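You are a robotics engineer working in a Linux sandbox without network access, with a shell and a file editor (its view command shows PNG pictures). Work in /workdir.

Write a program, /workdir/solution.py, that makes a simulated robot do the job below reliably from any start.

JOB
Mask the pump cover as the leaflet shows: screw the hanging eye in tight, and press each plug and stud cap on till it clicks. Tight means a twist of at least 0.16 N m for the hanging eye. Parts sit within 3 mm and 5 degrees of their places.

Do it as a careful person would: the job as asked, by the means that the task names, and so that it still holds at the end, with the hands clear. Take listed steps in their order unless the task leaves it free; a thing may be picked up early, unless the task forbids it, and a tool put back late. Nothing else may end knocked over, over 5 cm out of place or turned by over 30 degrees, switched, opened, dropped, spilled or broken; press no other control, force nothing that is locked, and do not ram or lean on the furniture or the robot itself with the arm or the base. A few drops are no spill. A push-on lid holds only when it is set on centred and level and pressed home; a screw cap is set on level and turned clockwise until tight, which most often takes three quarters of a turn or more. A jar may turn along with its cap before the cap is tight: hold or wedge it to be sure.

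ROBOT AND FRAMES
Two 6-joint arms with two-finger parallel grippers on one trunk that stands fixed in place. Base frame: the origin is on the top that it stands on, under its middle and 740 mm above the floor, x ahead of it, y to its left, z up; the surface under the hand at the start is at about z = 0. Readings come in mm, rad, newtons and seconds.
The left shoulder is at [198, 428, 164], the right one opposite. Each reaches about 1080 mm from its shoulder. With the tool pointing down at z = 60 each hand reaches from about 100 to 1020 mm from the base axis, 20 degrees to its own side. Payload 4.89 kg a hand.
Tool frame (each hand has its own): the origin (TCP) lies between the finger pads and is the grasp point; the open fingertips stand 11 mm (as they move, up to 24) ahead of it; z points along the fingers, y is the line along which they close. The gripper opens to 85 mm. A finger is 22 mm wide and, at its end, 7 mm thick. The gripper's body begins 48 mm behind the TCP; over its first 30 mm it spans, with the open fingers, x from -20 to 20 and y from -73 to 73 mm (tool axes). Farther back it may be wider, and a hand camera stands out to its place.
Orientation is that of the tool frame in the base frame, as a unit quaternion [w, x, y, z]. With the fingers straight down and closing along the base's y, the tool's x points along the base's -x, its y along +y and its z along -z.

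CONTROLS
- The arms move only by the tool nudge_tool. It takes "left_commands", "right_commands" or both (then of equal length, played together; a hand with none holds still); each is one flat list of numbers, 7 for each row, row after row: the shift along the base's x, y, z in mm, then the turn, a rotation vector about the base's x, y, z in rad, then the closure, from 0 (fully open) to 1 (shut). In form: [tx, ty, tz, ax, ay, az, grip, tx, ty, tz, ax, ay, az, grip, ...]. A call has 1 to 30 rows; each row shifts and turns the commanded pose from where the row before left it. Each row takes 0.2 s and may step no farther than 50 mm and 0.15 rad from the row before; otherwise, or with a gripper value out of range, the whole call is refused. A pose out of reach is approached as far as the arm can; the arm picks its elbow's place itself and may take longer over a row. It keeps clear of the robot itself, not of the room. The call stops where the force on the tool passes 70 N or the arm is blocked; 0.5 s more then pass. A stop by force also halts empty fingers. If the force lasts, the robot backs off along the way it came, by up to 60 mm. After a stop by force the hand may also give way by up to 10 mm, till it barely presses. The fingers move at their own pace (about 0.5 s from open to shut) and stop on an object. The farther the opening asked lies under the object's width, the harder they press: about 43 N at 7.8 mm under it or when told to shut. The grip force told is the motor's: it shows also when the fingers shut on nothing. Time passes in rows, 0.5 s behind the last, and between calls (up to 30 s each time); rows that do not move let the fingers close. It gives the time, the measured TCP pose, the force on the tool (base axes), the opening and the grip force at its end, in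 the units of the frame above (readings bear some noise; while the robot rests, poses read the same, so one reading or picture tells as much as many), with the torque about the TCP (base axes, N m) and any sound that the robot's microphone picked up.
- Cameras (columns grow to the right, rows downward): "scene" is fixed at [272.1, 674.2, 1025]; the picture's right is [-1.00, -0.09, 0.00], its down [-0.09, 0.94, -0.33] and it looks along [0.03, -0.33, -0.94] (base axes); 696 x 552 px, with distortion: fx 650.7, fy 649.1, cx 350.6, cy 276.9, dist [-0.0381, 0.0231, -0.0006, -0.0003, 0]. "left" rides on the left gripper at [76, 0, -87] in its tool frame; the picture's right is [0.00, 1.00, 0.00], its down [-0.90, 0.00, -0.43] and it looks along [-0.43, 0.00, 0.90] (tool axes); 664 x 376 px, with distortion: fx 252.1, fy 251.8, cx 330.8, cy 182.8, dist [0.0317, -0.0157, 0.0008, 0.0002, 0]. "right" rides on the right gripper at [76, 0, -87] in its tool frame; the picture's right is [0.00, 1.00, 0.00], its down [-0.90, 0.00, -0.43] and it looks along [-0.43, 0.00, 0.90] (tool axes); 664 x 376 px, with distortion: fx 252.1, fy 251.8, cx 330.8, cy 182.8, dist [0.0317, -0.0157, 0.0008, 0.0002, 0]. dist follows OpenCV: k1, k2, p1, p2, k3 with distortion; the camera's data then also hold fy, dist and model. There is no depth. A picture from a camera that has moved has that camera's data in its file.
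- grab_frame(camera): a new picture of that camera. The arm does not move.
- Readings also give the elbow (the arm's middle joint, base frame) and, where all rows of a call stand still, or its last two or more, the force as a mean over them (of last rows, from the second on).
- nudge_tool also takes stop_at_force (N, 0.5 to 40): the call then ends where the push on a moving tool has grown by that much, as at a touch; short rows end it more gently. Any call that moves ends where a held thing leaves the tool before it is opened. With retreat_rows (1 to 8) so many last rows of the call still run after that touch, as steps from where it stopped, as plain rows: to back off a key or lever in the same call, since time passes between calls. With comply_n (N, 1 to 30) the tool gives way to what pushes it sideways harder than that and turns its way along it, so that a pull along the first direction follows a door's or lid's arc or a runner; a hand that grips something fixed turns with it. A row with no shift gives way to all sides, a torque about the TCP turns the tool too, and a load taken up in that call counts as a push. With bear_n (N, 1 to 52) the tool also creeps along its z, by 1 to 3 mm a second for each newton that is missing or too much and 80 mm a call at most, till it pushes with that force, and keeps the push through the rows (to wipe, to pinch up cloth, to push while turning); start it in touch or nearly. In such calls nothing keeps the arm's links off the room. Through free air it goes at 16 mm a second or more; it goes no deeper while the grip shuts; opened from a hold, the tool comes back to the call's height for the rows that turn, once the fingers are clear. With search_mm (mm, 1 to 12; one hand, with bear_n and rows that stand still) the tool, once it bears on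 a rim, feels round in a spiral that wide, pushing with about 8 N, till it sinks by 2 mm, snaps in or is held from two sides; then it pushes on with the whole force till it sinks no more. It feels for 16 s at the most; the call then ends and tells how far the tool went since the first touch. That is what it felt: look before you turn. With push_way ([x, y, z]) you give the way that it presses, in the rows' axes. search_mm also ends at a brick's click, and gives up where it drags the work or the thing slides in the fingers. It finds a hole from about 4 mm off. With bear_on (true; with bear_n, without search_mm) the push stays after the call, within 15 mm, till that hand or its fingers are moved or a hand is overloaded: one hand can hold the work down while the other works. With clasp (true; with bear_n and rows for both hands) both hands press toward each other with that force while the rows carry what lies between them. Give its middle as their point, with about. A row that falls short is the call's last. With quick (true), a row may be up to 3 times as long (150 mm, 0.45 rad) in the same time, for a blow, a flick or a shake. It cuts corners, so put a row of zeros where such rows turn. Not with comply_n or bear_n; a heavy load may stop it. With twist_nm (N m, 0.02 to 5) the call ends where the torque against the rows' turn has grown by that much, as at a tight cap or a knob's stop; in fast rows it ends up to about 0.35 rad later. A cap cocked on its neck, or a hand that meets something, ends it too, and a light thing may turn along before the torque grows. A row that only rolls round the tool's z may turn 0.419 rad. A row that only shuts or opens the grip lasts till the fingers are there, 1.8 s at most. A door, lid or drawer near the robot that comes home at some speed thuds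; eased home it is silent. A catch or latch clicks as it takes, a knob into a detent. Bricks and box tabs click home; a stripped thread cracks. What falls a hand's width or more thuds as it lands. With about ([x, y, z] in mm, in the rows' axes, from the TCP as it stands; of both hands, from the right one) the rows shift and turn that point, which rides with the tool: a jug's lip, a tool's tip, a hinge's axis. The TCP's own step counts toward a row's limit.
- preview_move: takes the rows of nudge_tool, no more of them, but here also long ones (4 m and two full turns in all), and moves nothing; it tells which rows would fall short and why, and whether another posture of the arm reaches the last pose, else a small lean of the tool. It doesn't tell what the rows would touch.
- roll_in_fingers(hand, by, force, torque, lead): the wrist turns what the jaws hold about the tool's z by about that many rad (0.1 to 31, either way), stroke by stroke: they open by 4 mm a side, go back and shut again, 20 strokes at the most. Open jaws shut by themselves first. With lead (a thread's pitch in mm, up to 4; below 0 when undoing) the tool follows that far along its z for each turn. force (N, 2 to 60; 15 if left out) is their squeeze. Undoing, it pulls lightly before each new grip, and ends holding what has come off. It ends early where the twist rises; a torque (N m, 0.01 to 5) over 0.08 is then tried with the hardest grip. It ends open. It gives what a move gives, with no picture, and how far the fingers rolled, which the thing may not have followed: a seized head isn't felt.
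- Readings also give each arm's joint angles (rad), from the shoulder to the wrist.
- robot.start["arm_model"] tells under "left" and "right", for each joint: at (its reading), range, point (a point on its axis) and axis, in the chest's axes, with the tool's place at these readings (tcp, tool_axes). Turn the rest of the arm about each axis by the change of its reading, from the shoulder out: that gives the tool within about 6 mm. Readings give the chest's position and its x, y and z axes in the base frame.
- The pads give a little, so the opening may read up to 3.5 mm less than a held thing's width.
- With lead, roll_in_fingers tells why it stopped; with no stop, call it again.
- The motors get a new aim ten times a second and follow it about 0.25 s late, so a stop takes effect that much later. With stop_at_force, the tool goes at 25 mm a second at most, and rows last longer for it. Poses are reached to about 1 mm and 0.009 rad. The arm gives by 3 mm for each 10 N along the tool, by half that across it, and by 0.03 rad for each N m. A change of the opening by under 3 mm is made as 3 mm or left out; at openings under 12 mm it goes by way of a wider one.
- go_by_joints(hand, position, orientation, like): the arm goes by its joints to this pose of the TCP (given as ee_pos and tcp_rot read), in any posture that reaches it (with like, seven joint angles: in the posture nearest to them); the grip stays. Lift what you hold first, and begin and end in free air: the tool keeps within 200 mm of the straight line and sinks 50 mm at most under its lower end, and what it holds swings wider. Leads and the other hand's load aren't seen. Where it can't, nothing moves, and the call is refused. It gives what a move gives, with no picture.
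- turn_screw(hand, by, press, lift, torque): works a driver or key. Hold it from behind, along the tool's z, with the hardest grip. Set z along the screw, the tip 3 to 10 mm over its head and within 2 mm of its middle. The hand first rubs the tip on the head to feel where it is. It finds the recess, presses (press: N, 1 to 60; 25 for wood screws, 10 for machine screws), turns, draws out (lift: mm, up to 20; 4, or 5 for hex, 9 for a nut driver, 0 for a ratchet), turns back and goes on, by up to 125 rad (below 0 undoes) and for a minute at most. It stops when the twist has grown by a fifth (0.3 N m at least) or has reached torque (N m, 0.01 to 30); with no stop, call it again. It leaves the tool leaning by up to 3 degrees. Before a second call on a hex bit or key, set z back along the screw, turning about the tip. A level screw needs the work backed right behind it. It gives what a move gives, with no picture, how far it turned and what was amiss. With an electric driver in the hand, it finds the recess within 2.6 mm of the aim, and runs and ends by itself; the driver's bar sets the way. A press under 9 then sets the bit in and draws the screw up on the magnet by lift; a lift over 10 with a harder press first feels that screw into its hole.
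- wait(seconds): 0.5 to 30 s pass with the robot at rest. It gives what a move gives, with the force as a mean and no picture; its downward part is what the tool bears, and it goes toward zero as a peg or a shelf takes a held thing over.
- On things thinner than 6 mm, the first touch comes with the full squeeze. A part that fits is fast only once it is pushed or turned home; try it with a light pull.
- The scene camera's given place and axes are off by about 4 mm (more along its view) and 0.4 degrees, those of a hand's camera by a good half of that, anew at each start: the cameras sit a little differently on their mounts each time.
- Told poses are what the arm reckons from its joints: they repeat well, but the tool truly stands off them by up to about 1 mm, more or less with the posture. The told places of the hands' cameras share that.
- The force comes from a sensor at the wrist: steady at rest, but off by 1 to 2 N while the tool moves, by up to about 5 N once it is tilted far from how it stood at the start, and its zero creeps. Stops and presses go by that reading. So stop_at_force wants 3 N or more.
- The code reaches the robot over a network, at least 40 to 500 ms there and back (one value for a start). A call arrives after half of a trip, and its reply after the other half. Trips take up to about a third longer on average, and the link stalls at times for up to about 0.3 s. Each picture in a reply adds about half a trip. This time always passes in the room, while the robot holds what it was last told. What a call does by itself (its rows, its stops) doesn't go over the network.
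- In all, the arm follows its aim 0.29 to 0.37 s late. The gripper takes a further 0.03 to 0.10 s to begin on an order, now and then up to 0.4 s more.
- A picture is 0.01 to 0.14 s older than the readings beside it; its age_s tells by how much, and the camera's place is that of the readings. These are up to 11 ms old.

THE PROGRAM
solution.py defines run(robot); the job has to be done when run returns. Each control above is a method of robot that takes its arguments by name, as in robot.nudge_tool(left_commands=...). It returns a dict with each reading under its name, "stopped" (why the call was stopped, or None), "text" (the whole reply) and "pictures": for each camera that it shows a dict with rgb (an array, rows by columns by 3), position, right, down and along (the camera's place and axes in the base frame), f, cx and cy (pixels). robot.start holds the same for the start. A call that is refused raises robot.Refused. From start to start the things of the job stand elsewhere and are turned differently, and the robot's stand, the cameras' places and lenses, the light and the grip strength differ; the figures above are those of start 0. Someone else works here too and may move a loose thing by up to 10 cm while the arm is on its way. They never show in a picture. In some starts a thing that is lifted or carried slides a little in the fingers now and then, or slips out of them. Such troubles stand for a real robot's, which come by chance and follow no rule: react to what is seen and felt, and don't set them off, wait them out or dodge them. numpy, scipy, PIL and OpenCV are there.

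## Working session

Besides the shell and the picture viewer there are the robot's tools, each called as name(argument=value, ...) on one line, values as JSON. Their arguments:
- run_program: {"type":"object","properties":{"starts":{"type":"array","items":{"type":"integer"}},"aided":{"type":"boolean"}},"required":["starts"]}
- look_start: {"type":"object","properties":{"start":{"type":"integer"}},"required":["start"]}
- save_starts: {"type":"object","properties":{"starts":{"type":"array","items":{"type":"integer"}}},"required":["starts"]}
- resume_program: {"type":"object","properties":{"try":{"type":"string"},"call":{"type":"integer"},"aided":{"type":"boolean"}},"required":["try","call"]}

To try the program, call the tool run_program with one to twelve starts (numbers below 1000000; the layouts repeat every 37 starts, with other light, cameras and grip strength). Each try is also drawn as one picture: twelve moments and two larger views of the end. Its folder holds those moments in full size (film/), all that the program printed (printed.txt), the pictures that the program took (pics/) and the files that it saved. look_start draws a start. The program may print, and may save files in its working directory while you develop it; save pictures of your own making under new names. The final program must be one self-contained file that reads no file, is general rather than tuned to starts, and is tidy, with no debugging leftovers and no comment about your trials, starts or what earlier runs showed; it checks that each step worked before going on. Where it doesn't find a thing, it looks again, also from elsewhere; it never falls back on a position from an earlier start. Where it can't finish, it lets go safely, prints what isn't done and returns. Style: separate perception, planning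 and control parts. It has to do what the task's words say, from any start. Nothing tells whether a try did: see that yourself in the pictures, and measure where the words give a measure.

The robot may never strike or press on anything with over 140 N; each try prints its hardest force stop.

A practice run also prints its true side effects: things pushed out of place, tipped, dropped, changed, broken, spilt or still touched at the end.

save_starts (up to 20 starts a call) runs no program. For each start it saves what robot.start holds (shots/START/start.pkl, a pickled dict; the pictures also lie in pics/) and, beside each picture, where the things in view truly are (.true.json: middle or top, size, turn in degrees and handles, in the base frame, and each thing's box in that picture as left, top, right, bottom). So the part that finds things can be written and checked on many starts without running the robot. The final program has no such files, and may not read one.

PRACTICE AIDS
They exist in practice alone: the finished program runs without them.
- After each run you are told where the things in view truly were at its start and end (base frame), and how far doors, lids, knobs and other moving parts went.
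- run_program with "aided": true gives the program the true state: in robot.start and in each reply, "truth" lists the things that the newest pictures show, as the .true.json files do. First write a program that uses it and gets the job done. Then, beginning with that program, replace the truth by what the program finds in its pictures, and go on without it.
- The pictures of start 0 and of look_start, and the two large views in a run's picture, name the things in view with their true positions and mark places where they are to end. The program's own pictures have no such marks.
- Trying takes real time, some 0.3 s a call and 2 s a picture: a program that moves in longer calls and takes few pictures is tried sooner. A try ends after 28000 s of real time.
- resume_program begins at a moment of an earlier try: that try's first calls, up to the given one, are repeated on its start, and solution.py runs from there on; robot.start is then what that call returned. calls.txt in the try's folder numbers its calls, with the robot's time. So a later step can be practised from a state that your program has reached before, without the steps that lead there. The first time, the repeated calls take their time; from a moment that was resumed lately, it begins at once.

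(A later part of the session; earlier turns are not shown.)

```bash
cd /workdir && cat dev/src/32_plan.py dev/src/34_planner.py
```

```text
# ======================================================================================
# Planning: grasps, and places for the part in hand
# ======================================================================================

CLEARANCE = 1.2     # that the fingers keep from what a part rests on
RELEASE = 10.0      # by how much the fingers open to let go
MOST_SLANT = rad(70)
TILTS = rad([0, 12, 24, 32, 39, 45, 50, 57])
GRIP_HEIGHTS = {LARGE_PLUG: (12,), SMALL_PLUG: (9, 12), CAP: (3, 6.5)}


@dataclass(frozen=True, eq=False)
class Pinch:
    """A line through a part along which the pads can hold it, and the pieces of it that they must miss."""
    point: np.ndarray
    across: np.ndarray
    width: float
    merit: float = 0.0
    avoid: tuple = ()


@dataclass(frozen=True, eq=False)
class Grasp:
    tool: Pose
    way: np.ndarray     # along which the hand leaves, and against which it comes
    held: Part          # with its pose in the tool frame
    width: float
    opening: float
    merit: float


@dataclass(frozen=True, eq=False)
class Placing:
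    tool: Pose
    opening: float
    merit: float
    seat: Seat = None   # None for a place on the bench


def true_pinches(part):
    """Pinches that keep a part as it lies and leave its lower end free."""
    kind, pose = part.kind, part.pose
    if kind is EYE:
        shank, highest = tuple(part.solids()[1:]), unit(UP - pose.R[:, 0] * pose.R[2, 0])
        found = [Pinch(pose.p, pose.R @ [0, np.cos(swing), np.sin(swing)], kind.girth, -3 * abs(swing), shank)
                 for swing in rad([0, -22, 22, -45, 45])]
        found += [Pinch(pose.p + 7 * highest, pose.R[:, 0], 2 * RING_TUBE, 1, shank)]
    else:
        standing = abs(pose.axis[2]) > 0.95
        lines = unit(np.cross(heading(around(24)[:12]) if standing else UP[None], pose.axis))
        found = [Pinch(pose(UP * height), line, kind.girth) for line in lines for height in GRIP_HEIGHTS[kind]]
    return [pinch for pinch in found if abs(pinch.across[2]) < 0.65]


def makeshift_pinches(part):
    """Level pinches that do to lift a part out of a tight place, though it may turn in them."""
    kind, pose = part.kind, part.pose
    middle, way = pose(UP * (kind.top - kind.foot) / 2), azimuth_of(pose.axis)
    length = (kind.top + kind.foot) * norm(pose.axis[:2])
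    if kind is EYE:
        lowest = min(pose(UP * RING_RADIUS)[2], pose(-UP * kind.foot)[2])
        return [Pinch(at_height(middle, lowest), heading(way + skew), length + 2, -4 * abs(skew)) for skew in rad([0, -12, 12])]
    return [Pinch(middle + shift * pose.axis, heading(way + np.pi / 2), kind.girth) for shift in (0, -5, -10)] + [
        Pinch(middle, heading(way + skew), length * np.cos(skew) + kind.girth * abs(np.sin(skew)), -1 - abs(np.sin(2 * skew)))
        for skew in rad(np.arange(-75, 76, 15))]


def raised_clear(spaces, tools, way):
    """Tool poses, moved along way as far as the pads need for their clearance."""
    for _ in range(3):
        lack = CLEARANCE - np.min([space.pad_room(tools, CLEARANCE) for space in spaces], 0)
        tools = tools.shifted(np.outer(lack, way))
    return tools


def grasps(chain, solids, part, pinches):
    """The grasps at these pinches that have room among the solids, best first."""
    found = []
    for pinch, gap in product(pinches, (6.0, 3.0)):
        opened, shut = (Space(chain, solids + list(pinch.avoid), pinch.width + 2 * more) for more in (gap, 0))
        tip, down = tip_reach(pinch.width), unit(pinch.across * pinch.across[2] - UP)
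        turns = [axes_from(down, side * pinch.across) @ turn(EY * tilt) for side in (-1, 1) for tilt in np.r_[TILTS, -TILTS[1:]]]
        tools = Pose.row([Pose(pinch.point - axes @ [x, 0, tip - 8], axes) for axes in turns for x in (0, -3, 3, -6, 6)])
        tools = raised_clear([opened, shut], tools, -down)
        x, _, z = (tools.inverse() @ Pose(pinch.point)).p.T
        overlap = np.minimum(PAD_HALF_WIDTH - np.abs(x), tip - z)
        free = np.minimum(opened.hand_room(tools, CLEARANCE), shut.hand_room(tools, CLEARANCE)) > CLEARANCE - 0.3
        merits = np.where(free & (overlap > 2.2), np.minimum(overlap, 4) + 0.15 * overlap, -np.inf).reshape(len(turns), -1)
        tools, merits = tools[merits.argmax(1) + np.arange(len(turns)) * merits.shape[1]], merits.max(1)
        merits += pinch.merit + 0.4 * gap + 0.2 * opened.body_room(tools, 10.0) - 0.5 * np.arccos(-tools.axis[:, 2].clip(-1, 1))
        merits += 0.08 * opened.link_room(chain.joints(tools)).clip(0, 15)
        for ways in (np.tile(UP, (len(turns), 1)), -tools.axis):
            for k in np.flatnonzero(np.isfinite(merits) & (opened.shaft_room(tools, ways) > CLEARANCE - 0.3)):
                held = replace(part, pose=tools[k].inverse() @ part.pose)
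                found.append(Grasp(tools[k], ways[k], held, pinch.width, opened.opening, merits[k] - 2 * (1 - ways[k, 2])))
                merits[k] = -np.inf
    return sorted(found, key=lambda grasp: -grasp.merit)


def slant_of(held):
    """By how much the hand leans when the part in it stands upright."""
    return angle_between(held.pose.axis, -UP)


def seatings(chain, solids, held, width, cover, seats):
    """The ways to stand the part in hand in one of the seats, best first."""
    space, options = Space(chain, solids, width + RELEASE), list(product(seats, around(24)))
    tools = Pose.row([seated_pose(cover, seat, seat.entry, yaw) for seat, yaw in options]) @ held.pose.inverse()
    room, sunk = space.shaft_room(tools), tools.shifted(np.outer([seat.entry - seat.depth for seat, _ in options], UP))
    merits = (0.5 * np.minimum(room, 4) + 0.2 * space.body_room(tools, 12.0) + 0.3 * space.hand_room(sunk, 4.0).clip(-3, 4) - 1.2
              + 0.05 * space.link_room(chain.joints(tools)).clip(0, 20))
    return [Placing(tools[k], space.opening, merits[k], options[k][0]) for k in np.argsort(-merits) if room[k] > 1.5]


def direct_grasps(chain, solids, candidates, cover, seats):
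    """Those of the grasps from which the part can be stood in a seat, rated with that in mind, best first."""
    found = []
    for grasp in [grasp for grasp in candidates if slant_of(grasp.held) <= MOST_SLANT][:24]:
        placings = seatings(chain, solids, grasp.held, grasp.width, cover, seats)
        if placings:
            ease = placings[0].merit + 0.04 * min(len(placings), 12) - 2 * max(slant_of(grasp.held) - 1, 0)
            found.append(replace(grasp, merit=grasp.merit + ease))
    return sorted(found, key=lambda grasp: -grasp.merit)


def lay_down(held, width):
    """How the part in hand is let go over the origin: (tool pose, its rest pose, its fall); None if it would fall far."""
    kind = held.kind
    rests = [lying_pose(kind, np.zeros(3), 0.0) @ Pose(np.zeros(3), turn(UP * spin)) for spin in around(2 if kind is EYE else 72)]
    rests = Pose.row(rests + [Pose(UP * kind.foot)] * (kind is LARGE_PLUG))
    tools = rests @ held.pose.inverse()
    falls = np.maximum(CLEARANCE - Space(None, [BENCH], width).hand_room(tools), 0)
    best = np.argmin(falls + 10 * tools.axis[:, 2] + 10 * np.abs(tools.R[:, 2, 1]) - 10 * rests.axis[:, 2])
    return (tools[best].shifted(UP * falls[best]), rests[best], falls[best]) if falls[best] < 12 else None


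def layings(chain, solids, held, width, spots):
    """Ways to put the part in hand down at one of the spots, with how it then rests; the first spots first."""
    space, way = Space(chain, solids, width + RELEASE), lay_down(held, width)
    for spot in spots if way else []:
        tool, rest, fall = way
        shifts = Pose.row([Pose(at_height(spot, 0), turn(UP * yaw)) for yaw in around(12)])
        tools = shifts @ tool
        roomy = (space.shaft_room(tools.shifted(UP)) > CLEARANCE) & (space.link_room(chain.joints(tools)) > 10)
        for k in np.flatnonzero(roomy):
            yield Placing(tools[k], space.opening, -fall), Part(held.kind, shifts[k] @ rest)


def pressings(chain, solids, top):
    """Tool poses with the shut fingertips on a point, best first. They lean only where they must, and then touch it with their lower edge."""
    options = list(product(rad([0, 8, -8, 16, -16, 24, -24]), around(24)))
    axes = np.array([pointing_down(azimuth, tilt) for tilt, azimuth in options])
    tilts, space = np.array(options)[:, 0], Space(chain, solids, 0)
    tools = Pose(top - axes[:, :, 2] * tip_reach(0) + axes[:, :, 0] * np.sign(tilts)[:, None] * (PAD_HALF_WIDTH - 1), axes)
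    room = np.minimum(space.shaft_room(tools.shifted(-3 * UP)), space.link_room(chain.joints(tools)))
    merits = 0.1 * np.minimum(room, 10) - 10 * np.abs(tilts)
    return [Placing(tools[k], 0.0, merits[k]) for k in np.argsort(-merits) if room[k] > 1.5]


EYE_OPENING = 44.0      # in which the ring turns freely


def turning_pose(axis, azimuth, tilt, by_rim):
    """The tool pose that has the standing eye between the pads: by its ring's rim, or by its faces above the collar."""
    axes = pointing_down(azimuth, tilt)
    if by_rim:
        height, reach = 54.0, tip_reach(EYE.girth) - 9
    else:
        height, reach = 50 + 4 * np.cos(tilt) + PAD_HALF_WIDTH * abs(np.sin(tilt)), tip_reach(2 * RING_TUBE) - 4
    return Pose(at_height(axis, height) - axes[:, 2] * reach, axes)


@dataclass(frozen=True, eq=False)
class Sweep:
    """The clockwise strokes of a hand on the eye: each is made at a tilt, and ends with the tool at a pose."""
    tool: Pose
    tilt: float
    stroke: float
    merit: float

    @property
    def end(self):
        return azimuth_of(self.tool.R[:, 0])


def sweeps(chain, solids, axis):
    """Half turns about an upright axis, or else quarter turns, best first; the hand leans only where it must."""
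    azimuths, space, found = around(48), Space(chain, solids, EYE_OPENING), []
    for tilt, (count, bonus) in product(rad([0, 15, -15, 30, -30, 42, -42]), ((24, 10), (12, 0))):
        tools = Pose.row([turning_pose(axis, azimuth, tilt, count < 24) for azimuth in azimuths])
        joints = chain.joints(tools)
        room = np.minimum(space.shaft_room(tools) + 3, np.minimum(space.body_room(tools), space.link_room(joints))).clip(0, 8)
        for first in range(48):
            run = np.arange(first, first + count + 1) % 48
            if room[run].min() > 4 and np.abs(np.diff(joints[run], axis=0)).max() < 0.5:
                merit = room[run].min() + bonus - 6 * abs(tilt) - np.abs(joints[run, 5]).max()
                found.append(Sweep(tools[first], tilt, azimuths[count], merit))
    return sorted(found, key=lambda sweep: -sweep.merit)


# ======================================================================================
# Planning: which arm does what
# ======================================================================================

@dataclass(frozen=True, eq=False)
class Transfer:
    """A part's way to a seat or, if not direct, to a place on the bench where it can be taken better."""
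    chain: Chain
    part: Part
    grasp: Grasp
    direct: bool


class Planner:
    """Plans for either arm while the other one is parked. The near arm has the first turn."""
    PARKING = np.array([[2.36, -0.1, 0.7, 0.6, np.pi / 2, 0], [1.0, -0.4, 1.0, 0.6, np.pi / 2, 0]])

    def __init__(self, scene, chains, posture_of):
        self.scene, self.chains, self.parking = scene, chains, dict(zip(chains, self.PARKING))
        self.posture_of = posture_of    # gives the joint angles that a chain has now
        self.failed = []    # tool poses that did not work out

    @contextmanager
    def trying(self, tool):
        """Keeps a tool pose out of later plans if what is done with it fails."""
        try:
            yield
        except Failure:
            self.failed.append(tool)
            raise

    def _solids(self, chain, without=None):
        other, = (other for other in self.chains if other is not chain)
        return self.scene.solids(without) + other.solids(self.parking[other])

    def _untried(self, options):
        return [option for option in options
                if not any(way < 10 and swing < 0.15 for way, swing in map(option.tool.gap, self.failed))]

    def _handiest(self, chain, placings):
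        """The best of the placings, with the way to it counted in; None if there is none."""
        return max(self._untried(placings), default=None,
                   key=lambda placing: placing.merit - 0.2 * np.abs(chain.joints(placing.tool) - self.posture_of(chain)).max())

    def _direct(self, chain, part, pinches, without):
        solids, scene = self._solids(chain, without), self.scene
        candidates = self._untried(grasps(chain, solids, part, pinches))
        return direct_grasps(chain, solids, candidates, scene.cover, scene.free_seats(part.kind))

    def _seater(self, kind):
        """The first arm that can bring a well held part of this kind to a free seat."""
        held = Part(kind, Pose(UP * 16, axes_from((-1, 0, -1))))
        for chain in self.chains:
            if len(seatings(chain, self._solids(chain), held, kind.girth, self.scene.cover, self.scene.free_seats(kind))) > 1:
                return chain
        return self.chains[0]

    def laying(self, chain, held, width, near, without=None):
        """The place to put a held part down from which it is best taken to a seat; None if there is none."""
        seater, rated = self._seater(held.kind), []
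        spots = sorted(self.scene.spots(near), key=lambda spot: norm((spot - seater.shoulder)[:2]) < 340)
        for placing, part in islice(layings(chain, self._solids(chain, without), held, width, spots), 48):
            if self._untried([placing]):
                onward = self._direct(seater, part, true_pinches(part)[:2], without)
                rated.append(replace(placing, merit=placing.merit + (onward[0].merit if onward else -20)))
            if sum(placing.merit > 0 for placing in rated) == 6:
                break
        return max(rated, key=lambda placing: placing.merit, default=None)

    def _direct_transfer(self, chain, parts):
        found = [Transfer(chain, part, grasp, True) for part in parts for grasp in self._direct(chain, part, true_pinches(part), part)]
        return max(found, key=lambda plan: plan.grasp.merit, default=None)

    def _relay(self, chain, parts, pinches):
        found = [Transfer(chain, part, grasp, False) for part in parts
                 for grasp in self._untried(grasps(chain, self._solids(chain, part), part, pinches(part)))]
        found.sort(key=lambda plan: -plan.grasp.merit)
        return next((plan for plan in found if lay_down(plan.grasp.held, plan.grasp.width)), None)

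    def transfer(self, parts, chains):
        """The easiest next move for one of these parts, with one of these arms."""
        near, far = self.chains
        for chain, pinches in ((self._seater(parts[0].kind), None), (near, true_pinches), (far, None), (far, true_pinches),
                               (near, makeshift_pinches), (far, makeshift_pinches)):
            plan = chain in chains and (self._relay(chain, parts, pinches) if pinches else self._direct_transfer(chain, parts))
            if plan:
                return plan
        raise Failure(f"no way to take the {parts[0].kind.name}")

    def seating(self, chain, held, width):
        scene = self.scene
        placing = self._handiest(chain, seatings(chain, self._solids(chain), held, width, scene.cover, scene.free_seats(held.kind)))
        if placing is None:
            raise Failure(f"no way to seat the {held.kind.name} as it is held")
        return placing

    def pressing(self, part, chains):
        """(chain, placing) for pressing on a standing part; the first arm that need hardly lean is taken."""
        found = []
        for chain in chains:
            placing = self._handiest(chain, pressings(chain, self._solids(chain, part), part.pose(UP * part.kind.top)))
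            found += [(chain, placing)] if placing else []
            if found and found[-1][1].merit > -1.5:
                break
        if not found:
            raise Failure(f"no way to press the {part.kind.name}")
        return max(found, key=lambda pair: pair[1].merit)

    def sweep(self, eye, chains):
        """(chain, sweep) for turning the eye; the first arm that has good room is taken."""
        found = []
        for chain in chains:
            found += [(chain, sweep) for sweep in self._untried(sweeps(chain, self._solids(chain, eye), eye.pose.p))[:1]]
            if found and found[-1][1].merit > 10:
                break
        if not found:
            raise Failure("no room to turn the hanging eye")
        return max(found, key=lambda pair: pair[1].merit)
```

```bash
cd /workdir && cat dev/src/00_head.py dev/src/30_motion.py
```

```text
"""Mask a pump cover: hanging eye, large plug, two small plugs, four stud caps, in that order.

The arm nearer to the cover looks the bench over with its hand camera, and calibrates that camera
on the cover. It takes each part with a slanted hand, turns it upright and stands it in its seat.
Then it comes from above, to screw the eye tight or to press a plug or cap till it snaps.
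Lengths are in mm and angles in rad; places are in the base frame unless said otherwise.
"""
from contextlib import contextmanager
from dataclasses import dataclass, field, replace
from functools import cached_property, lru_cache
from itertools import islice, product

import cv2
import numpy as np
from numpy.linalg import norm
from scipy.ndimage import map_coordinates
from scipy.optimize import least_squares
from scipy.spatial.transform import Rotation


class Failure(Exception):
    """A step that did not work out."""


# ======================================================================================
# Geometry
# ======================================================================================

EX, EY, UP = np.eye(3)
rad = np.radians


def unit(v):
    v = np.asarray(v, float)
    return v / np.maximum(norm(v, axis=-1, keepdims=True), 1e-12)


def dot(a, b):
    return (a * b).sum(-1)


def turn(vector):
    return Rotation.from_rotvec(vector).as_matrix()


def turn_vector(matrix):
    return Rotation.from_matrix(matrix).as_rotvec()


def heading(azimuth):
    return np.stack([np.cos(azimuth), np.sin(azimuth), np.zeros_like(azimuth, float)], -1)


def azimuth_of(v):
    return float(np.arctan2(v[1], v[0]))


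def angle_between(a, b):
    return float(np.arccos(np.clip(unit(a) @ unit(b), -1, 1)))


def around(count):
    return np.arange(count) * 2 * np.pi / count


def at_height(point, z):
    return np.array([point[0], point[1], z], float)


def axes_from(z, y=None):
    """Axes with the given z, and with y as near as may be to the given one (level if none)."""
    z = unit(z)
    if y is None:
        y = np.cross(UP, z) if abs(z[2]) < 0.999 else EY
    x = unit(np.cross(y, z))
    return np.column_stack([x, np.cross(z, x), z])


def pointing_down(azimuth, tilt=0.0):
    """Tool axes with the camera's side toward azimuth; a positive tilt swings the fingers that way."""
    return axes_from(-UP, np.cross(-UP, heading(azimuth))) @ turn(EY * tilt)


@dataclass(frozen=True, eq=False)
class Pose:
    """A place with axes, or a row of many."""
    p: np.ndarray
    R: np.ndarray = field(default_factory=lambda: np.eye(3))

    @staticmethod
    def row(poses):
        return Pose(np.reshape([pose.p for pose in poses], (-1, 3)), np.reshape([pose.R for pose in poses], (-1, 3, 3)))

    def __getitem__(self, index):
        return Pose(self.p[index], self.R[index])

    def __matmul__(self, other):
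        return Pose(self.p + (self.R @ other.p[..., None])[..., 0], self.R @ other.R)

    def __call__(self, points):
        return np.asarray(points, float) @ self.R.T + self.p

    def local(self, points):
        return (np.asarray(points, float) - self.p) @ self.R

    def inverse(self):
        back = np.swapaxes(self.R, -1, -2)
        return Pose(-(back @ self.p[..., None])[..., 0], back)

    def shifted(self, shift):
        return Pose(self.p + shift, self.R)

    def stepped(self, step):
        """Moved by a shift and a turn vector, both along its own axes."""
        return self @ Pose(np.asarray(step[:3], float), turn(step[3:6]))

    def toward(self, other, share):
        swing = turn_vector(other.R @ self.R.T)
        return Pose(self.p + share * (other.p - self.p), turn(share * swing) @ self.R)

    def gap(self, other):
        return norm(other.p - self.p), norm(turn_vector(other.R @ self.R.T))

    @property
    def axis(self):
        return self.R[..., 2]


def flat_pose(x, y, yaw, z=0.0):
    return Pose(np.array([x, y, z], float), turn(UP * yaw))


def prism_distance(local, half, radius):
    q = np.abs(local) - half
    side = (np.hypot(np.maximum(q[..., 0], 0), np.maximum(q[..., 1], 0))
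            + np.minimum(np.maximum(q[..., 0], q[..., 1]), 0) - radius)
    return np.hypot(np.maximum(side, 0), np.maximum(q[..., 2], 0)) + np.minimum(np.maximum(side, q[..., 2]), 0)


@dataclass(frozen=True, eq=False)
class Solid:
    """A prism along its own z with a rounded rectangle as its section: a box, a rod or a plate."""
    pose: Pose
    half: tuple
    radius: float = 0.0
    margin: float = 0.0     # that a hand has to keep from it

    def moved(self, pose):
        return replace(self, pose=pose @ self.pose)

    def distance(self, points):
        return prism_distance(self.pose.local(points), self.half, self.radius)

    @cached_property
    def corners(self):
        rim = [np.sign(d) * self.half + self.radius * d for d in heading(around(12) + 0.1)]
        return self.pose([p + UP * z for p in rim for z in (-self.half[2], self.half[2])])


def moved(solids, pose):
    return [solid.moved(pose) for solid in solids]


def shunned(solids, margin):
    return [replace(solid, margin=margin) for solid in solids]


def box(xs, ys, zs, radius=0.0):
    spans = np.array([xs, ys, zs], float)
    half = np.abs(spans[:, 1] - spans[:, 0]) / 2 - [radius, radius, 0]
    return Solid(Pose(spans.mean(1)), tuple(half), radius)


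def rod(start, end, radius):
    start, end = np.asarray(start, float), np.asarray(end, float)
    return Solid(Pose((start + end) / 2, axes_from(end - start)), (0, 0, norm(end - start) / 2), radius)


def pillar(x, y, top, radius):
    return rod((x, y, 0), (x, y, top), radius)


# ======================================================================================
# Planning: free space
# ======================================================================================

HOVER = 45.0        # how far from a grasp or a place the hand stops before it comes straight in


class Space:
    """Tells where one arm can go among given solids, with a given opening and maybe a part in hand.

    Rooms are least distances, one for each of a row of poses; they are capped, and below zero in a collision.
    """
    LINK_MARGIN, SELF_MARGIN, CAP = 15.0, 36.0, 40.0

    def __init__(self, chain, solids, opening, held=None):
        self.chain, self.solids, self.opening = chain, solids, opening
        self.poses = Pose.row([solid.pose for solid in solids])
        self.halves, self.radii, self.margins = map(np.array, zip(*((solid.half, solid.radius, solid.margin) for solid in solids)))
        self.hand = hand_balls(round(opening))
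        if held is not None:
            balls = part_balls(held.kind)
            self.hand = np.vstack([self.hand, np.c_[held.pose(balls[:, :3]), balls[:, 3]]])

    def _room(self, points, radii, cap=CAP, margin=0.0):
        room, middles, margins = np.full(len(points), cap), points.mean(1), np.maximum(self.margins, margin)
        spans = (norm(points - middles[:, None], axis=-1) + radii).max(1)
        local = np.einsum("nsi,sij->nsj", middles[:, None] - self.poses.p, self.poses.R)
        near = prism_distance(local, self.halves, self.radii) - spans[:, None] - margins < cap
        for k in np.flatnonzero(near.any(0)):
            gaps = (self.solids[k].distance(points[near[:, k]]) - radii).min(1)
            room[near[:, k]] = np.minimum(room[near[:, k]], gaps - margins[k])
        return room

    @staticmethod
    def _placed(tools, balls):
        return tools.p[:, None] + balls[:, :3] @ np.swapaxes(tools.R, 1, 2), balls[:, 3]

    def pad_room(self, tools, cap=CAP):
        return self._room(*self._placed(tools, self.hand[self.hand[:, 2] > -15]), cap)

    def body_room(self, tools, cap=CAP):
        return self._room(*self._placed(tools, self.hand[self.hand[:, 2] <= -15]), cap)

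    def hand_room(self, tools, cap=CAP):
        return np.minimum(self.pad_room(tools, cap), self.body_room(tools, cap))

    def link_room(self, q):
        """The room of the arm's links beyond their margins, from the solids and from each other."""
        tools, links = self.chain.frames(q)

        def string(chosen):
            shares = [np.linspace(0, 1, 2 + int(norm(b[0] - a[0]) / 40))[:, None] for a, b, _ in chosen]
            return (np.concatenate([a[:, None] + s * (b - a)[:, None] for (a, b, _), s in zip(chosen, shares)], 1),
                    np.concatenate([np.full(len(s), r) for (_, _, r), s in zip(chosen, shares)]))

        def off_link(link, points, radii):
            a, b, radius = link
            along = (b - a)[:, None]
            share = np.clip(dot(points - a[:, None], along) / dot(along, along), 0, 1)
            return (norm(points - a[:, None] - share[..., None] * along, axis=-1) - radii - radius).min(1)

        hand = self._placed(tools, self.hand[(self.hand[:, 3] >= 4) & (self.hand[:, 2] > -180)])
        gaps = [off_link(link, *hand) for link in links[:6]] + [off_link(link, *string(links[6:])) for link in links[:4]]
        room = np.minimum(self._room(*string(links[2:]), margin=self.LINK_MARGIN), np.min(gaps, 0) - self.SELF_MARGIN)
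        return np.where(self.chain.allowed(q), room, -100.0)

    def room(self, q):
        """The room of the whole arm, for rows of joint angles."""
        links = self.link_room(q)
        return np.minimum(self.hand_room(self.chain.frames(q)[0]), np.where(links < 0, links, np.inf))

    def shaft_room(self, tools, ways=UP):
        """The room of the whole arm as the tool goes from each pose straight out to where it hovers."""
        low, high = self.chain.joints(tools), self.chain.joints(tools.shifted(ways * HOVER))
        room = np.where(np.abs(high - low).max(1) < 1.5, self.hand_room(tools, 15.0), -100.0)
        for q in (low, high, self.chain.joints(tools.shifted(ways * HOVER / 3)), self.chain.joints(tools.shifted(ways * HOVER / 1.5))):
            if (room > 0).any():
                room[room > 0] = np.minimum(room[room > 0], self.room(q[room > 0]))
        return room

    def _free(self, a, b, margin):
        """Whether the straight way in joint space keeps the margin, which tapers off at tight ends."""
        count = 2 + int(np.abs(b - a).max() / 0.05)
        shares = np.linspace(0, 1, count)
        if count > 12 and self.room(a + shares[3:-3:4, None] * (b - a)).min() < min(0, *self.room([a, b])) - 1:
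            return False
        room = self.room(a + shares[:, None] * (b - a))
        steps = np.arange(count)
        wanted = np.minimum(margin, np.minimum(room[0] - 1 + 2 * steps, room[-1] - 1 + 2 * steps[::-1]))
        return bool((room >= wanted).all())

    def routes(self, start, goal, margin=15.0):
        """Free ways from start to goal as joint waypoints: the straight one, then those with one or two detours."""
        if self._free(start, goal, margin):
            yield [start, goal]
        rng = np.random.default_rng(0)
        vias = []
        for spread in np.repeat([0.15, 0.3, 0.5, 0.8], 60):
            via = start + rng.uniform(-0.1, 1.1, 6 if spread > 0.2 else 1) * (goal - start) + rng.normal(0, spread, 6) * [0.7, 0.6, 0.6, 0.7, 0.5, 1]
            vias.append(via - [0, 0.1, 0.3, 0.4, 0, 0] * rng.uniform(0, 1.5, 1))
        vias = np.array(vias)
        vias = vias[self.room(vias) > margin]
        vias = vias[np.argsort(norm(vias - start, axis=1) + norm(vias - goal, axis=1))]
        from_start, to_goal = [], []
        for via in vias[:60]:
            first, second = self._free(start, via, margin), self._free(via, goal, margin)
            if first and second:
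                yield [start, via, goal]
            from_start += [via] * first
            to_goal += [via] * second
        for a, b in product(from_start[:8], to_goal[:8]):
            if self._free(a, b, margin):
                yield [start, a, b, goal]


def camera_pose(place, axes):
    """The tool pose with these axes that brings the camera to a place."""
    return Pose(place - axes @ CAMERA_IN_TOOL.p, axes)


def viewpoints(space, start, target, distance, count, variety=0.0):
    """Joint angles from which the camera sees a target, over the fingertips, from well spread directions.

    With variety the hand is also turned differently from view to view.
    """
    options = list(product(around(12), rad([-12, 18, 48]), (-0.45, 0, 0.45), (1, 1.3, 1.7)))
    axes, farther = np.array([pointing_down(*option[:2]) for option in options]), np.array(options)[:, 3]
    offsets = np.array([R @ [-0.3, aside, 0.954] * distance * far for R, (_, _, aside, far) in zip(axes, options)])
    joints = space.chain.joints(camera_pose(target - offsets, axes))
    lines = target - offsets[:, None] * np.linspace(0.2, 1, 12)[:, None]
    hidden = np.min([solid.distance(lines).min(1) for solid in space.solids + space.chain.solids(start)[:2]], 0) < 8
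    merit = np.where(space.room(joints) > 20, 0.0, -np.inf) - 0.6 * (farther - 1) - 1.5 * hidden
    sights, chosen = unit(offsets), []
    for _ in range(count):
        gain = merit - 0.08 * np.abs(joints - (joints[chosen[-1]] if chosen else start)).max(1)
        if chosen:
            gain += np.arccos(np.clip(sights @ sights[chosen].T, -1, 1)).min(1).clip(0, 0.7)
            gain += variety * norm(axes[:, None] - axes[chosen], axis=(2, 3)).min(1)
        else:
            gain -= np.arccos(-sights[:, 2].clip(-1, 1))
        if not np.isfinite(gain.max()):
            raise Failure("no place to look from")
        chosen.append(int(gain.argmax()))
    return list(joints[chosen])
```

```bash
cd /workdir && cat dev/src/28_scene.py dev/src/26_parts.py; cat tmp/ed.py; cat dev/build.py; cat dev/x_record.py 2>/dev/null || ls dev
```

```text
# ======================================================================================
# Perception: what is known of the bench
# ======================================================================================

def solids_of(parts):
    return [solid for part in parts for solid in part.solids()]


def seated_pose(cover, seat, depth, yaw=0.0):
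    """A part, upright, with its lower end that far past the mouth of its seat."""
    return cover @ Pose(np.add(seat.mouth, UP * (seat.kind.foot - depth)), turn(UP * yaw))


class Scene:
    """The bench runs askew past the near arm, on the side that the fixed camera watches; a wall is behind it."""
    FRONT, WALL = -340.0, 480.0

    def __init__(self, start):
        camera = start["pictures"]["scene"]
        (_, y, z), (_, dy, dz) = camera["position"], camera["along"]
        side = 1 if y + dy * (100 - z) / dz > 0 else -1
        self.near_side, self.far_side = ("left", "right")[::side]
        self.along, self.back = unit([1, side, 0]), unit([1, -side, 0])
        self.cover = self.leaflet = None
        self.holders = []   # as solids
        self.loose = []     # the parts that are still to be fitted
        self.fitted = {}    # the parts that are home, by their seats
        self.whole = False  # whether the last survey still holds

    def place(self, along, back, z=0.0):
        return np.multiply.outer(along, self.along) + np.multiply.outer(back, self.back) + UP * z

    def places(self, alongs, backs):
        return self.place(*np.meshgrid(alongs, backs)).reshape(-1, 3)

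    def strip(self, front, back, top, start=-2000.0):
        """A solid that runs along the bench."""
        ends = self.place(np.array([start, 2000]), 0.0) @ np.cross(UP, self.back)
        return box((front, back), ends, (0, top)).moved(flat_pose(0, 0, azimuth_of(self.back)))

    def on_bench(self, point):
        return -250 < point @ self.along < 950 and self.FRONT + 20 < point @ self.back < 380

    def free_seats(self, kind):
        return [seat for seat in SEATS if seat.kind is kind and seat not in self.fitted]

    def loose_of(self, kind):
        return [part for part in self.loose if part.kind is kind]

    def cover_solids(self):
        return moved(COVER_SOLIDS, self.cover) + solids_of(self.fitted.values()) if self.cover else []

    def solids(self, without=None):
        """All that an arm has to keep clear of; a generous guess stands in for what has not been found."""
        solids = [BENCH, self.strip(self.WALL, 900, 2000)] + POST_SOLIDS + self.holders + self.cover_solids()
        if self.leaflet:
            solids += moved(LEAFLET_SOLIDS, self.leaflet)
        else:
            solids += [self.strip(160, self.WALL, 150, 30), self.strip(230, self.WALL, 280, 30)]
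        if not self.whole:
            solids.append(self.strip(self.FRONT, self.WALL, 70))
        return solids + solids_of(part for part in self.loose if part is not without)

    def hiders(self):
        return self.cover_solids() + self.holders

    def spot_cover(self, views):
        score, pose = find_cover(views, self.places(np.arange(0, 800, 4), np.arange(-240, 240, 4)))
        if score < 0.45:
            raise Failure("the cover was not found")
        self.cover = pose

    def spot_leaflet(self, views):
        score, pose = find_leaflet(views, self.places(np.arange(100, 700, 16), np.arange(100, 340, 12)), self.back)
        self.leaflet = pose if score > 0.3 else None

    def spot_holders(self, views):
        woods = blob_places(shades_of(views, "wood", self._unsearched()), 16, 6000)
        seeds, self.holders = thinned(filter(self.on_bench, woods), 25), []
        for pattern, solids in ((block_pattern, BLOCK_SOLIDS), (board_pattern, BOARD_SOLIDS)):
            score, pose = find_holder(views, pattern, seeds)
            if score > 0.4:
                self.holders += moved(solids, pose)
                seeds = [seed for seed in seeds if norm(seed - pose.p) > 60]

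    def refit_cover(self, views, parts=()):
        """Follows the cover if it has been pushed a little; the given parts may hide some of it."""
        fit = fit_cover(views, self.cover, (4, 3, 2, 1.5, 1), solids_of([*self.fitted.values(), *parts]))
        if fit.support < 0.3:
            self.whole = False
            raise Failure("the cover is not where it was")
        if fit.pose.gap(self.cover)[0] + 100 * fit.pose.gap(self.cover)[1] > 0.8:
            self.move_cover(fit.pose)

    def move_cover(self, pose):
        change = at_bench(pose) @ self.cover.inverse()
        self.fitted = {seat: replace(part, pose=change @ part.pose) for seat, part in self.fitted.items()}
        self.cover = at_bench(pose)

    def _unsearched(self):
        leaflet = moved(LEAFLET_SOLIDS, self.leaflet) if self.leaflet else []
        return [replace(solid, radius=solid.radius + 15) for solid in POST_SOLIDS] + leaflet + solids_of(self.fitted.values())

    def _images(self, views, kind):
        if kind is EYE:
            return {view: steel_image(view, self._unsearched() + self.cover_solids(), self.holders) for view in views}
        return shades_of(views, kind.colour, self._unsearched())

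    def review(self, views, middle=None, radius=120.0):
        """Searches the views for loose parts, about a place or all over; what is found displaces older beliefs."""
        def within(point):
            return self.on_bench(point) and (middle is None or norm((point - middle)[:2]) < radius)

        for kind in (EYE, *COLOURED):
            wanted = len(self.free_seats(kind))
            found = find_parts(self._images(views, kind), kind, self.hiders(), within) if wanted else []
            older = [part for part in self.loose_of(kind) if middle is not None
                     and all(norm(part.pose.p - other.pose.p) > 12 for other in found)]
            parts = found + sorted(older, key=lambda part: within(part.pose.p))
            if kind is EYE:     # other things may look like it, so the next best guesses are kept too
                parts, wanted = sorted(parts, key=lambda part: -part.likeness), 3 * wanted
            self.loose = [part for part in self.loose if part.kind is not kind] + parts[:wanted]

    def lose(self, kind, place):
        """Notes that a part has fallen somewhere about a place."""
        self.loose.append(Part(kind, lying_pose(kind, place, 0.0), support=0.0, likeness=1.0))

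    def seat_under(self, part):
        """The free seat that a part stands in, if any."""
        for seat in self.free_seats(part.kind):
            offset = part.pose.p - seated_pose(self.cover, seat, seat.depth).p
            if norm(offset[:2]) < 3.5 and offset[2] < seat.depth - 2 and angle_between(part.pose.axis, UP) < rad(14):
                return seat
        return None

    def is_home(self, seat, part):
        home = seated_pose(self.cover, seat, seat.depth + seat.travel)
        return part is not None and norm(part.pose.p - home.p) < 2.8 and angle_between(part.pose.axis, UP) < rad(6)

    def standing_part(self, views, seat, pose):
        """The part that the views show about a pose in its seat; None if they do not show it standing there."""
        others = [solid for solid in self.hiders() if solid.distance(pose.p) > 0]
        fit = fit_freely(views, seat.kind, pose, (4, 3, 2, 1.5), others, 2.0, 0.06)
        part = Part(seat.kind, fit.pose, fit.support, 1.0)
        return part if fit.support > (0.2 if seat.kind is EYE else 0.45) else None

    def spots(self, near):
        """Clear places on the bench for laying a part down, those on the way from a place to the cover first."""
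        places = self.places(np.arange(50, 800, 25), np.arange(-200, 200, 25))
        room = np.min([solid.distance(places + UP * 10) for solid in self.solids()[1:]], 0)
        way = norm(places - near, axis=1) + norm(places - self.cover.p, axis=1) - 3 * np.minimum(room, 110)
        return thinned([places[k] for k in np.argsort(way) if room[k] > 55], 70)
# ======================================================================================
# Perception: the loose parts
# ======================================================================================

SUPPORTS = (0.0, BOARD[2], BLOCK[2])    # the heights of what a part may rest on


def sloped(azimuth, slope):
    return heading(azimuth) * np.cos(slope) + UP * np.sin(slope)


def lying_pose(kind, place, azimuth, support=0.0):
    """A part on its side, with its top end toward the azimuth."""
    return Pose(at_height(place, support + kind.rest_height), axes_from(sloped(azimuth, kind.rest_slope)))


def steel_image(view, hidden, holders):
    """From 0 to 1, how like steel each pixel is: brighter than the bench about it, or paler than a holder's wood."""
    light, yellow = view.shade("light"), view.shade("yellow")
    coloured = cv2.dilate(sum(view.shade(kind.colour) > 0.5 for kind in COLOURED).astype(np.uint8), np.ones((5, 5))) > 0
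    searched = (view.clear > 0) & (view.covered_by(view.links + hidden, 1) == 0)
    if not searched.any():
        return np.full_like(light, np.nan)
    yellow = yellow - np.quantile(yellow[searched], 0.3)
    unlike_wood = np.clip((0.24 - yellow) / 0.09, 0, 1)
    gaps = cv2.dilate((~searched | ~(unlike_wood > 0.5)).astype(np.uint8), np.ones((3, 3)))
    bench = cv2.inpaint((np.nan_to_num(light[::4, ::4]) * 10).astype(np.uint8), gaps[::4, ::4].copy(), 2, cv2.INPAINT_NS)
    bench = cv2.medianBlur(bench, int(14 * view.focal[0] / max(view.camera.p[2], 120)) | 1)
    excess = light - cv2.resize(bench, light.shape[::-1]).astype(np.float32) / 10
    steel = np.clip(excess / 1.3, 0, 1) * unlike_wood
    wood = searched & (cv2.erode(view.covered_by(holders), np.ones((5, 5))) > 0)
    if wood.any() and np.median(yellow[wood]) > 0.15:
        steel[wood] = np.clip((0.85 - yellow[wood] / np.median(yellow[wood])) / 0.3, 0, 1)
    return np.where(searched, steel * ~coloured, np.nan).astype(np.float32)


def rough_pose(images, kind, seed):
    """The pose near a seed in which a part matches best: (score, pose)."""
    ways = [UP] + [sloped(a, rad(s)) for s, count in ((0, 14), (30, 14), (60, 8)) for a in around(count)]
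    if kind is EYE:
        places = np.vstack([grid(at_height(seed, z), 14 + z / 3, 5) for z in range(7, 56, 7)])
        rings = best_matches(images, ring_pattern(), places, np.array([axes_from(way) for way in ways]) @ turn(-EY * np.pi / 2), 6, 12)
        starts = [best_matches(images, part_pattern(kind), ring.p[None], ring.R @ turn(np.outer(around(20), EX)))[0] for ring in rings]
    else:
        places = np.vstack([grid(at_height(seed, kind.rest_height + z), 15, 5) for z in (0, 6, 12, 21, 36)])
        core = Pattern(kind.colour, np.array([(r * s, 45 * s) for s in heading(around(8)) for r in (0, 4)]))
        middles = np.array([pose.p for pose in best_matches(images, core, places, np.eye(3)[None], 12)])
        starts = best_matches(images, part_pattern(kind, 3), middles, np.array([axes_from(s * way) for way in ways for s in (-1, 1)]), 4, 16)
    lying = np.array([lying_pose(kind, seed, a).R for a in around(24)])
    starts += best_matches(images, part_pattern(kind, 3), grid(at_height(seed, kind.rest_height), 15, 3), lying)
    spread = np.array([2, 2, 2, 0.15, 0.15, 0.15])
    return max((climb(images, part_pattern(kind), pose, spread) for pose in starts), key=lambda pair: pair[0])


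def resting(kind, pose, solids):
    """The stable pose that is close to this one; None if there is none. Near the solids a part may lean."""
    balls, slope = part_balls(kind), np.arcsin(np.clip(pose.axis[2], -1, 1))
    alone = all((solid.distance(pose(balls[:, :3])) - balls[:, 3]).min() > 5 for solid in solids)
    height_slack, slope_slack = (4.0, rad(15)) if alone else (2.5, rad(6))
    if kind is not EYE and abs(slope) > np.pi / 2 - slope_slack:
        return Pose(pose.p, axes_from(UP * np.sign(slope)))
    for support in SUPPORTS:
        lying = lying_pose(kind, pose.p, azimuth_of(pose.axis), support)
        if (abs(lying.p[2] - pose.p[2]) < height_slack and abs(slope - kind.rest_slope) < slope_slack
                and (kind is not EYE or abs(pose.R[2, 1]) < 1.2 * slope_slack)):
            return lying
    return None


def seam_depth(views, pose):
    """How clearly the dark seam near a cap's closed end shows where this pose has it."""
    heights, valleys = CAP_SEAM + np.arange(-2, 2.1, 0.25), []
    for view in views:
        arc = CAP.radius_at(CAP_SEAM) * heading(azimuth_of(pose.local(view.camera.p)) + np.linspace(-0.9, 0.9, 13))
        light = view.sample(view.shade("light"), view.project(pose(heights[:, None, None] * UP + arc)))
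        valleys.append(np.nan_to_num((light[:-10] + light[10:]) / 2 - light[5:-5]).clip(-0.3, 0.3).mean(1))
    return float(np.mean(valleys, 0).max())


def end_for_end(pose):
    return pose @ Pose(np.zeros(3), turn(EX * np.pi))


def fit_any_way(views, kind, pose, hiders):
    """Fits a part from a rough pose, either end first; if that fits badly, then also from the ways it may rest there."""
    def best_from(starts):
        fits = [fit_freely(views, kind, start, (3.5, 3, 2, 1.5), hiders) for start in starts]
        return max(fits, key=lambda fit: fit.support + (1.5 * seam_depth(views, fit.pose) if kind is CAP else 0))

    fit = best_from([pose] if kind is EYE else [pose, end_for_end(pose)])
    if kind is not EYE and fit.support < 0.6:
        ways = [UP, -UP] + [sloped(azimuth, kind.rest_slope) for azimuth in around(8)]
        fit = best_from([fit.pose] + [Pose(fit.pose.p, axes_from(way)) for way in ways])
    return fit


def find_parts(images, kind, hiders, within):
    """The parts of a kind at the places that within accepts, best first; images maps views to how like it each pixel is."""
    views, found, tried = list(images), [], []
    for _ in range(16):
        seeds = [seed for seed in blob_places(images, kind.rest_height + 5, 150 if kind is EYE else 110)
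                 if within(seed) and all(norm(seed - other) > 12 for other in tried)]
        if not seeds:
            break
        seed = max(seeds, key=lambda s: sum(np.exp(-norm(s - other) / 10) for other in seeds))
        score, pose = rough_pose(images, kind, seed)
        enough = score > (0.25 if kind is EYE else 0.4)
        if not enough or norm(pose.p - seed) > 12:
            tried.append(seed)
        if enough:
            fit = fit_any_way(views, kind, pose, hiders)
            found.append(Part(kind, resting(kind, fit.pose, hiders) or fit.pose, fit.support, score))
            for view, image in images.items():
                image *= 1 - view.covered_by(found[-1].solids(), 1)
    return sorted(found, key=lambda part: -part.likeness)


def still_there(view, part, hiders):
    """Whether a picture shows a part where it was found; true also if too little of it is in sight."""
    fit = fit_freely([view], part.kind, part.pose, (2.5, 1.5), hiders, 1.0, 0.04)
    return fit.seen < 30 or (fit.support > 0.45 * part.support and fit.pose.gap(part.pose)[0] < 3)


def sub(f,a,b,n=1):
    p='/workdir/dev/src/'+f; s=open(p).read(); assert a in s,(f,a); open(p,'w').write(s.replace(a,b,n))
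def between(f,a,b,new):
    p='/workdir/dev/src/'+f; s=open(p).read(); i=s.index(a); j=s.index(b,i) if b else len(s); open(p,'w').write(s[:i]+new+s[j:])
import sys,glob
src=''.join(open(f).read() for f in sorted(glob.glob('/workdir/dev/src/*.py')))
open('/workdir/dev/sol.py','w').write(src)
for extra in sys.argv[1:]: src+='\n'+open('/workdir/dev/'+extra).read()
open('/workdir/solution.py','w').write(src.rstrip()+'\n')

import pickle as _pickle, time as _time, functools as _ft
np.set_printoptions(precision=1,suppress=True,linewidth=200)
_LOG=[]; _TR=[]
class _Recorder:
    def __init__(s, robot):
        s._r=robot; s.start=robot.start; s.Refused=robot.Refused; s.log=_LOG; _LOG.append(('start',{},s._strip(robot.start)))
    @staticmethod
    def _strip(r):
        r=dict(r); r['pictures']={k:{a:b for a,b in v.items() if a!='rgb'} for k,v in r.get('pictures',{}).items()}; return r
    def __getattr__(s, name):
        def call(**a):
            r=getattr(s._r,name)(**a); s.log.append((name,a,s._strip(r))); return r
        return call
def _t(*a): _TR.append(f'[{len(_LOG)-1}] '+' '.join(str(x) for x in a))
def _deg(x): return f'{np.degrees(x):.0f}'
def _d(x):
    if isinstance(x,Part): return f'<{x.kind.colour} {x.pose.p} az{_deg(azimuth_of(x.pose.axis))} el{_deg(np.arcsin(np.clip(x.pose.axis[2],-1,1)))} s{x.support:.2f} l{x.likeness:.2f}>'
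    if isinstance(x,Transfer): return f'{x.chain.side} {"direct" if x.direct else "relay"} {x.part.kind.colour}{x.part.pose.p} tilt{_deg(np.arccos(-x.grasp.tool.R[2,2].clip(-1,1))*np.sign(x.grasp.tool.R[2,0]))} slant{_deg(slant_of(x.grasp.held))} w{x.grasp.width:.0f}/{x.grasp.opening:.0f} m{x.grasp.merit:.1f}'
    if isinstance(x,Placing): return f'{x.tool.p} m{x.merit:.1f} lean{_deg(np.arccos(-x.tool.R[2,2].clip(-1,1))*np.sign(x.tool.R[2,0]))}'+(f' seat{SEATS.index(x.seat)}' if x.seat else '')
    if isinstance(x,Sweep): return f'tilt{_deg(x.tilt)} end{_deg(x.end)} stroke{_deg(x.stroke)} m{x.merit:.1f}'
    if isinstance(x,Fit): return f'{x.pose.p} yaw{np.degrees(azimuth_of(x.pose.R[:,0])):.2f} s{x.support:.2f} n{x.seen}'
    if isinstance(x,Pose): return f'{x.p}'
    if isinstance(x,Chain): return x.side
    if isinstance(x,Seat): return f'seat{SEATS.index(x)}'
    if isinstance(x,tuple): return ' '.join(map(_d,x))
    return str(x)
_OBJ=[]
def _wrap(owner,name,show=lambda a,r:_d(r),keep=None):
    f=getattr(owner,name) if owner else globals()[name]
    def g(*a,**k):
        c=_time.process_time()
        try: r=f(*a,**k)
        except Failure as e:
            if not hasattr(e,'told'): e.told=1; _t('!!',name,e)
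            raise
        c=_time.process_time()-c
        if show: _t(name,show(a,r),f'({c:.0f}s)' if c>3 else '')
        if keep: _OBJ.append((name,len(_LOG)-1,keep(a,r)))
        return r
    setattr(owner,name,g) if owner else globals().__setitem__(name,g)
_pp=lambda P:(P.p,P.R)
_wrap(None,'calibrate',lambda a,r:_d(r)+f' mount{a[0][0].mount.step[:3]}',lambda a,r:(_pp(r.pose),a[0][0].mount.step.copy()))
_wrap(None,'fit_cover',lambda a,r:f'd{r.pose.p-a[1].p} {np.degrees(r.pose.gap(a[1])[1]):.2f} s{r.support:.2f} n{r.seen}')
_wrap(Scene,'review',lambda a,r:' '.join(map(_d,a[0].loose)) if len(a)<3 else '')
_wrap(Scene,'standing_part',lambda a,r:_d(r)+(f' d{r.pose.p-a[3].p}' if r else ''),lambda a,r:(a[2].kind.name,_pp(a[3])))
for _n in ('transfer','laying','seating','pressing','sweep'): _wrap(Planner,_n)
for _n in ('press','screw','lay'): _wrap(Worker,_n)
_wrap(Worker,'pick',lambda a,r:f'w{a[0].arm.opening}',lambda a,r:(a[1].kind.name,_pp(a[1].pose),_pp(a[2].tool)))
_wrap(Worker,'lead_in',lambda a,r:f'{r} off{a[0].arm.pose.p-a[1].p} F{a[0].arm.force}',lambda a,r:(_pp(a[1]),r))
_wrap(Worker,'stroke',lambda a,r:f'{r} {a[0].arm.twist_about(a[1]):.2f} F{a[0].arm.force} w{a[0].arm.opening}')
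_wrap(Arm,'feel_for_hole',lambda a,r:f'{a[0].pose.p} '+str(a[0].link.reading['stopped'])[:70])
for _n in ('withdraw','travel','stand_in_seat'): _wrap(Worker,_n,None)
_wrap(Job,'inspect')
for _n in ('fit_next','check_all'): _wrap(Job,_n,None)
_run=run
def run(robot):
    rec=_Recorder(robot); t=_time.time(); c=_time.process_time()
    try: _run(rec)
    finally:
        _pickle.dump(rec.log,open('log.pkl','wb')); _pickle.dump(_OBJ,open('obj.pkl','wb')); open('trace.txt','w').write('\n'.join(_TR)+'\n')
        print('wall',round(_time.time()-t),'cpu',round(_time.process_time()-c),'calls',len(_LOG),'failures',[l.split('!! ')[1] for l in _TR if '!!' in l])
```

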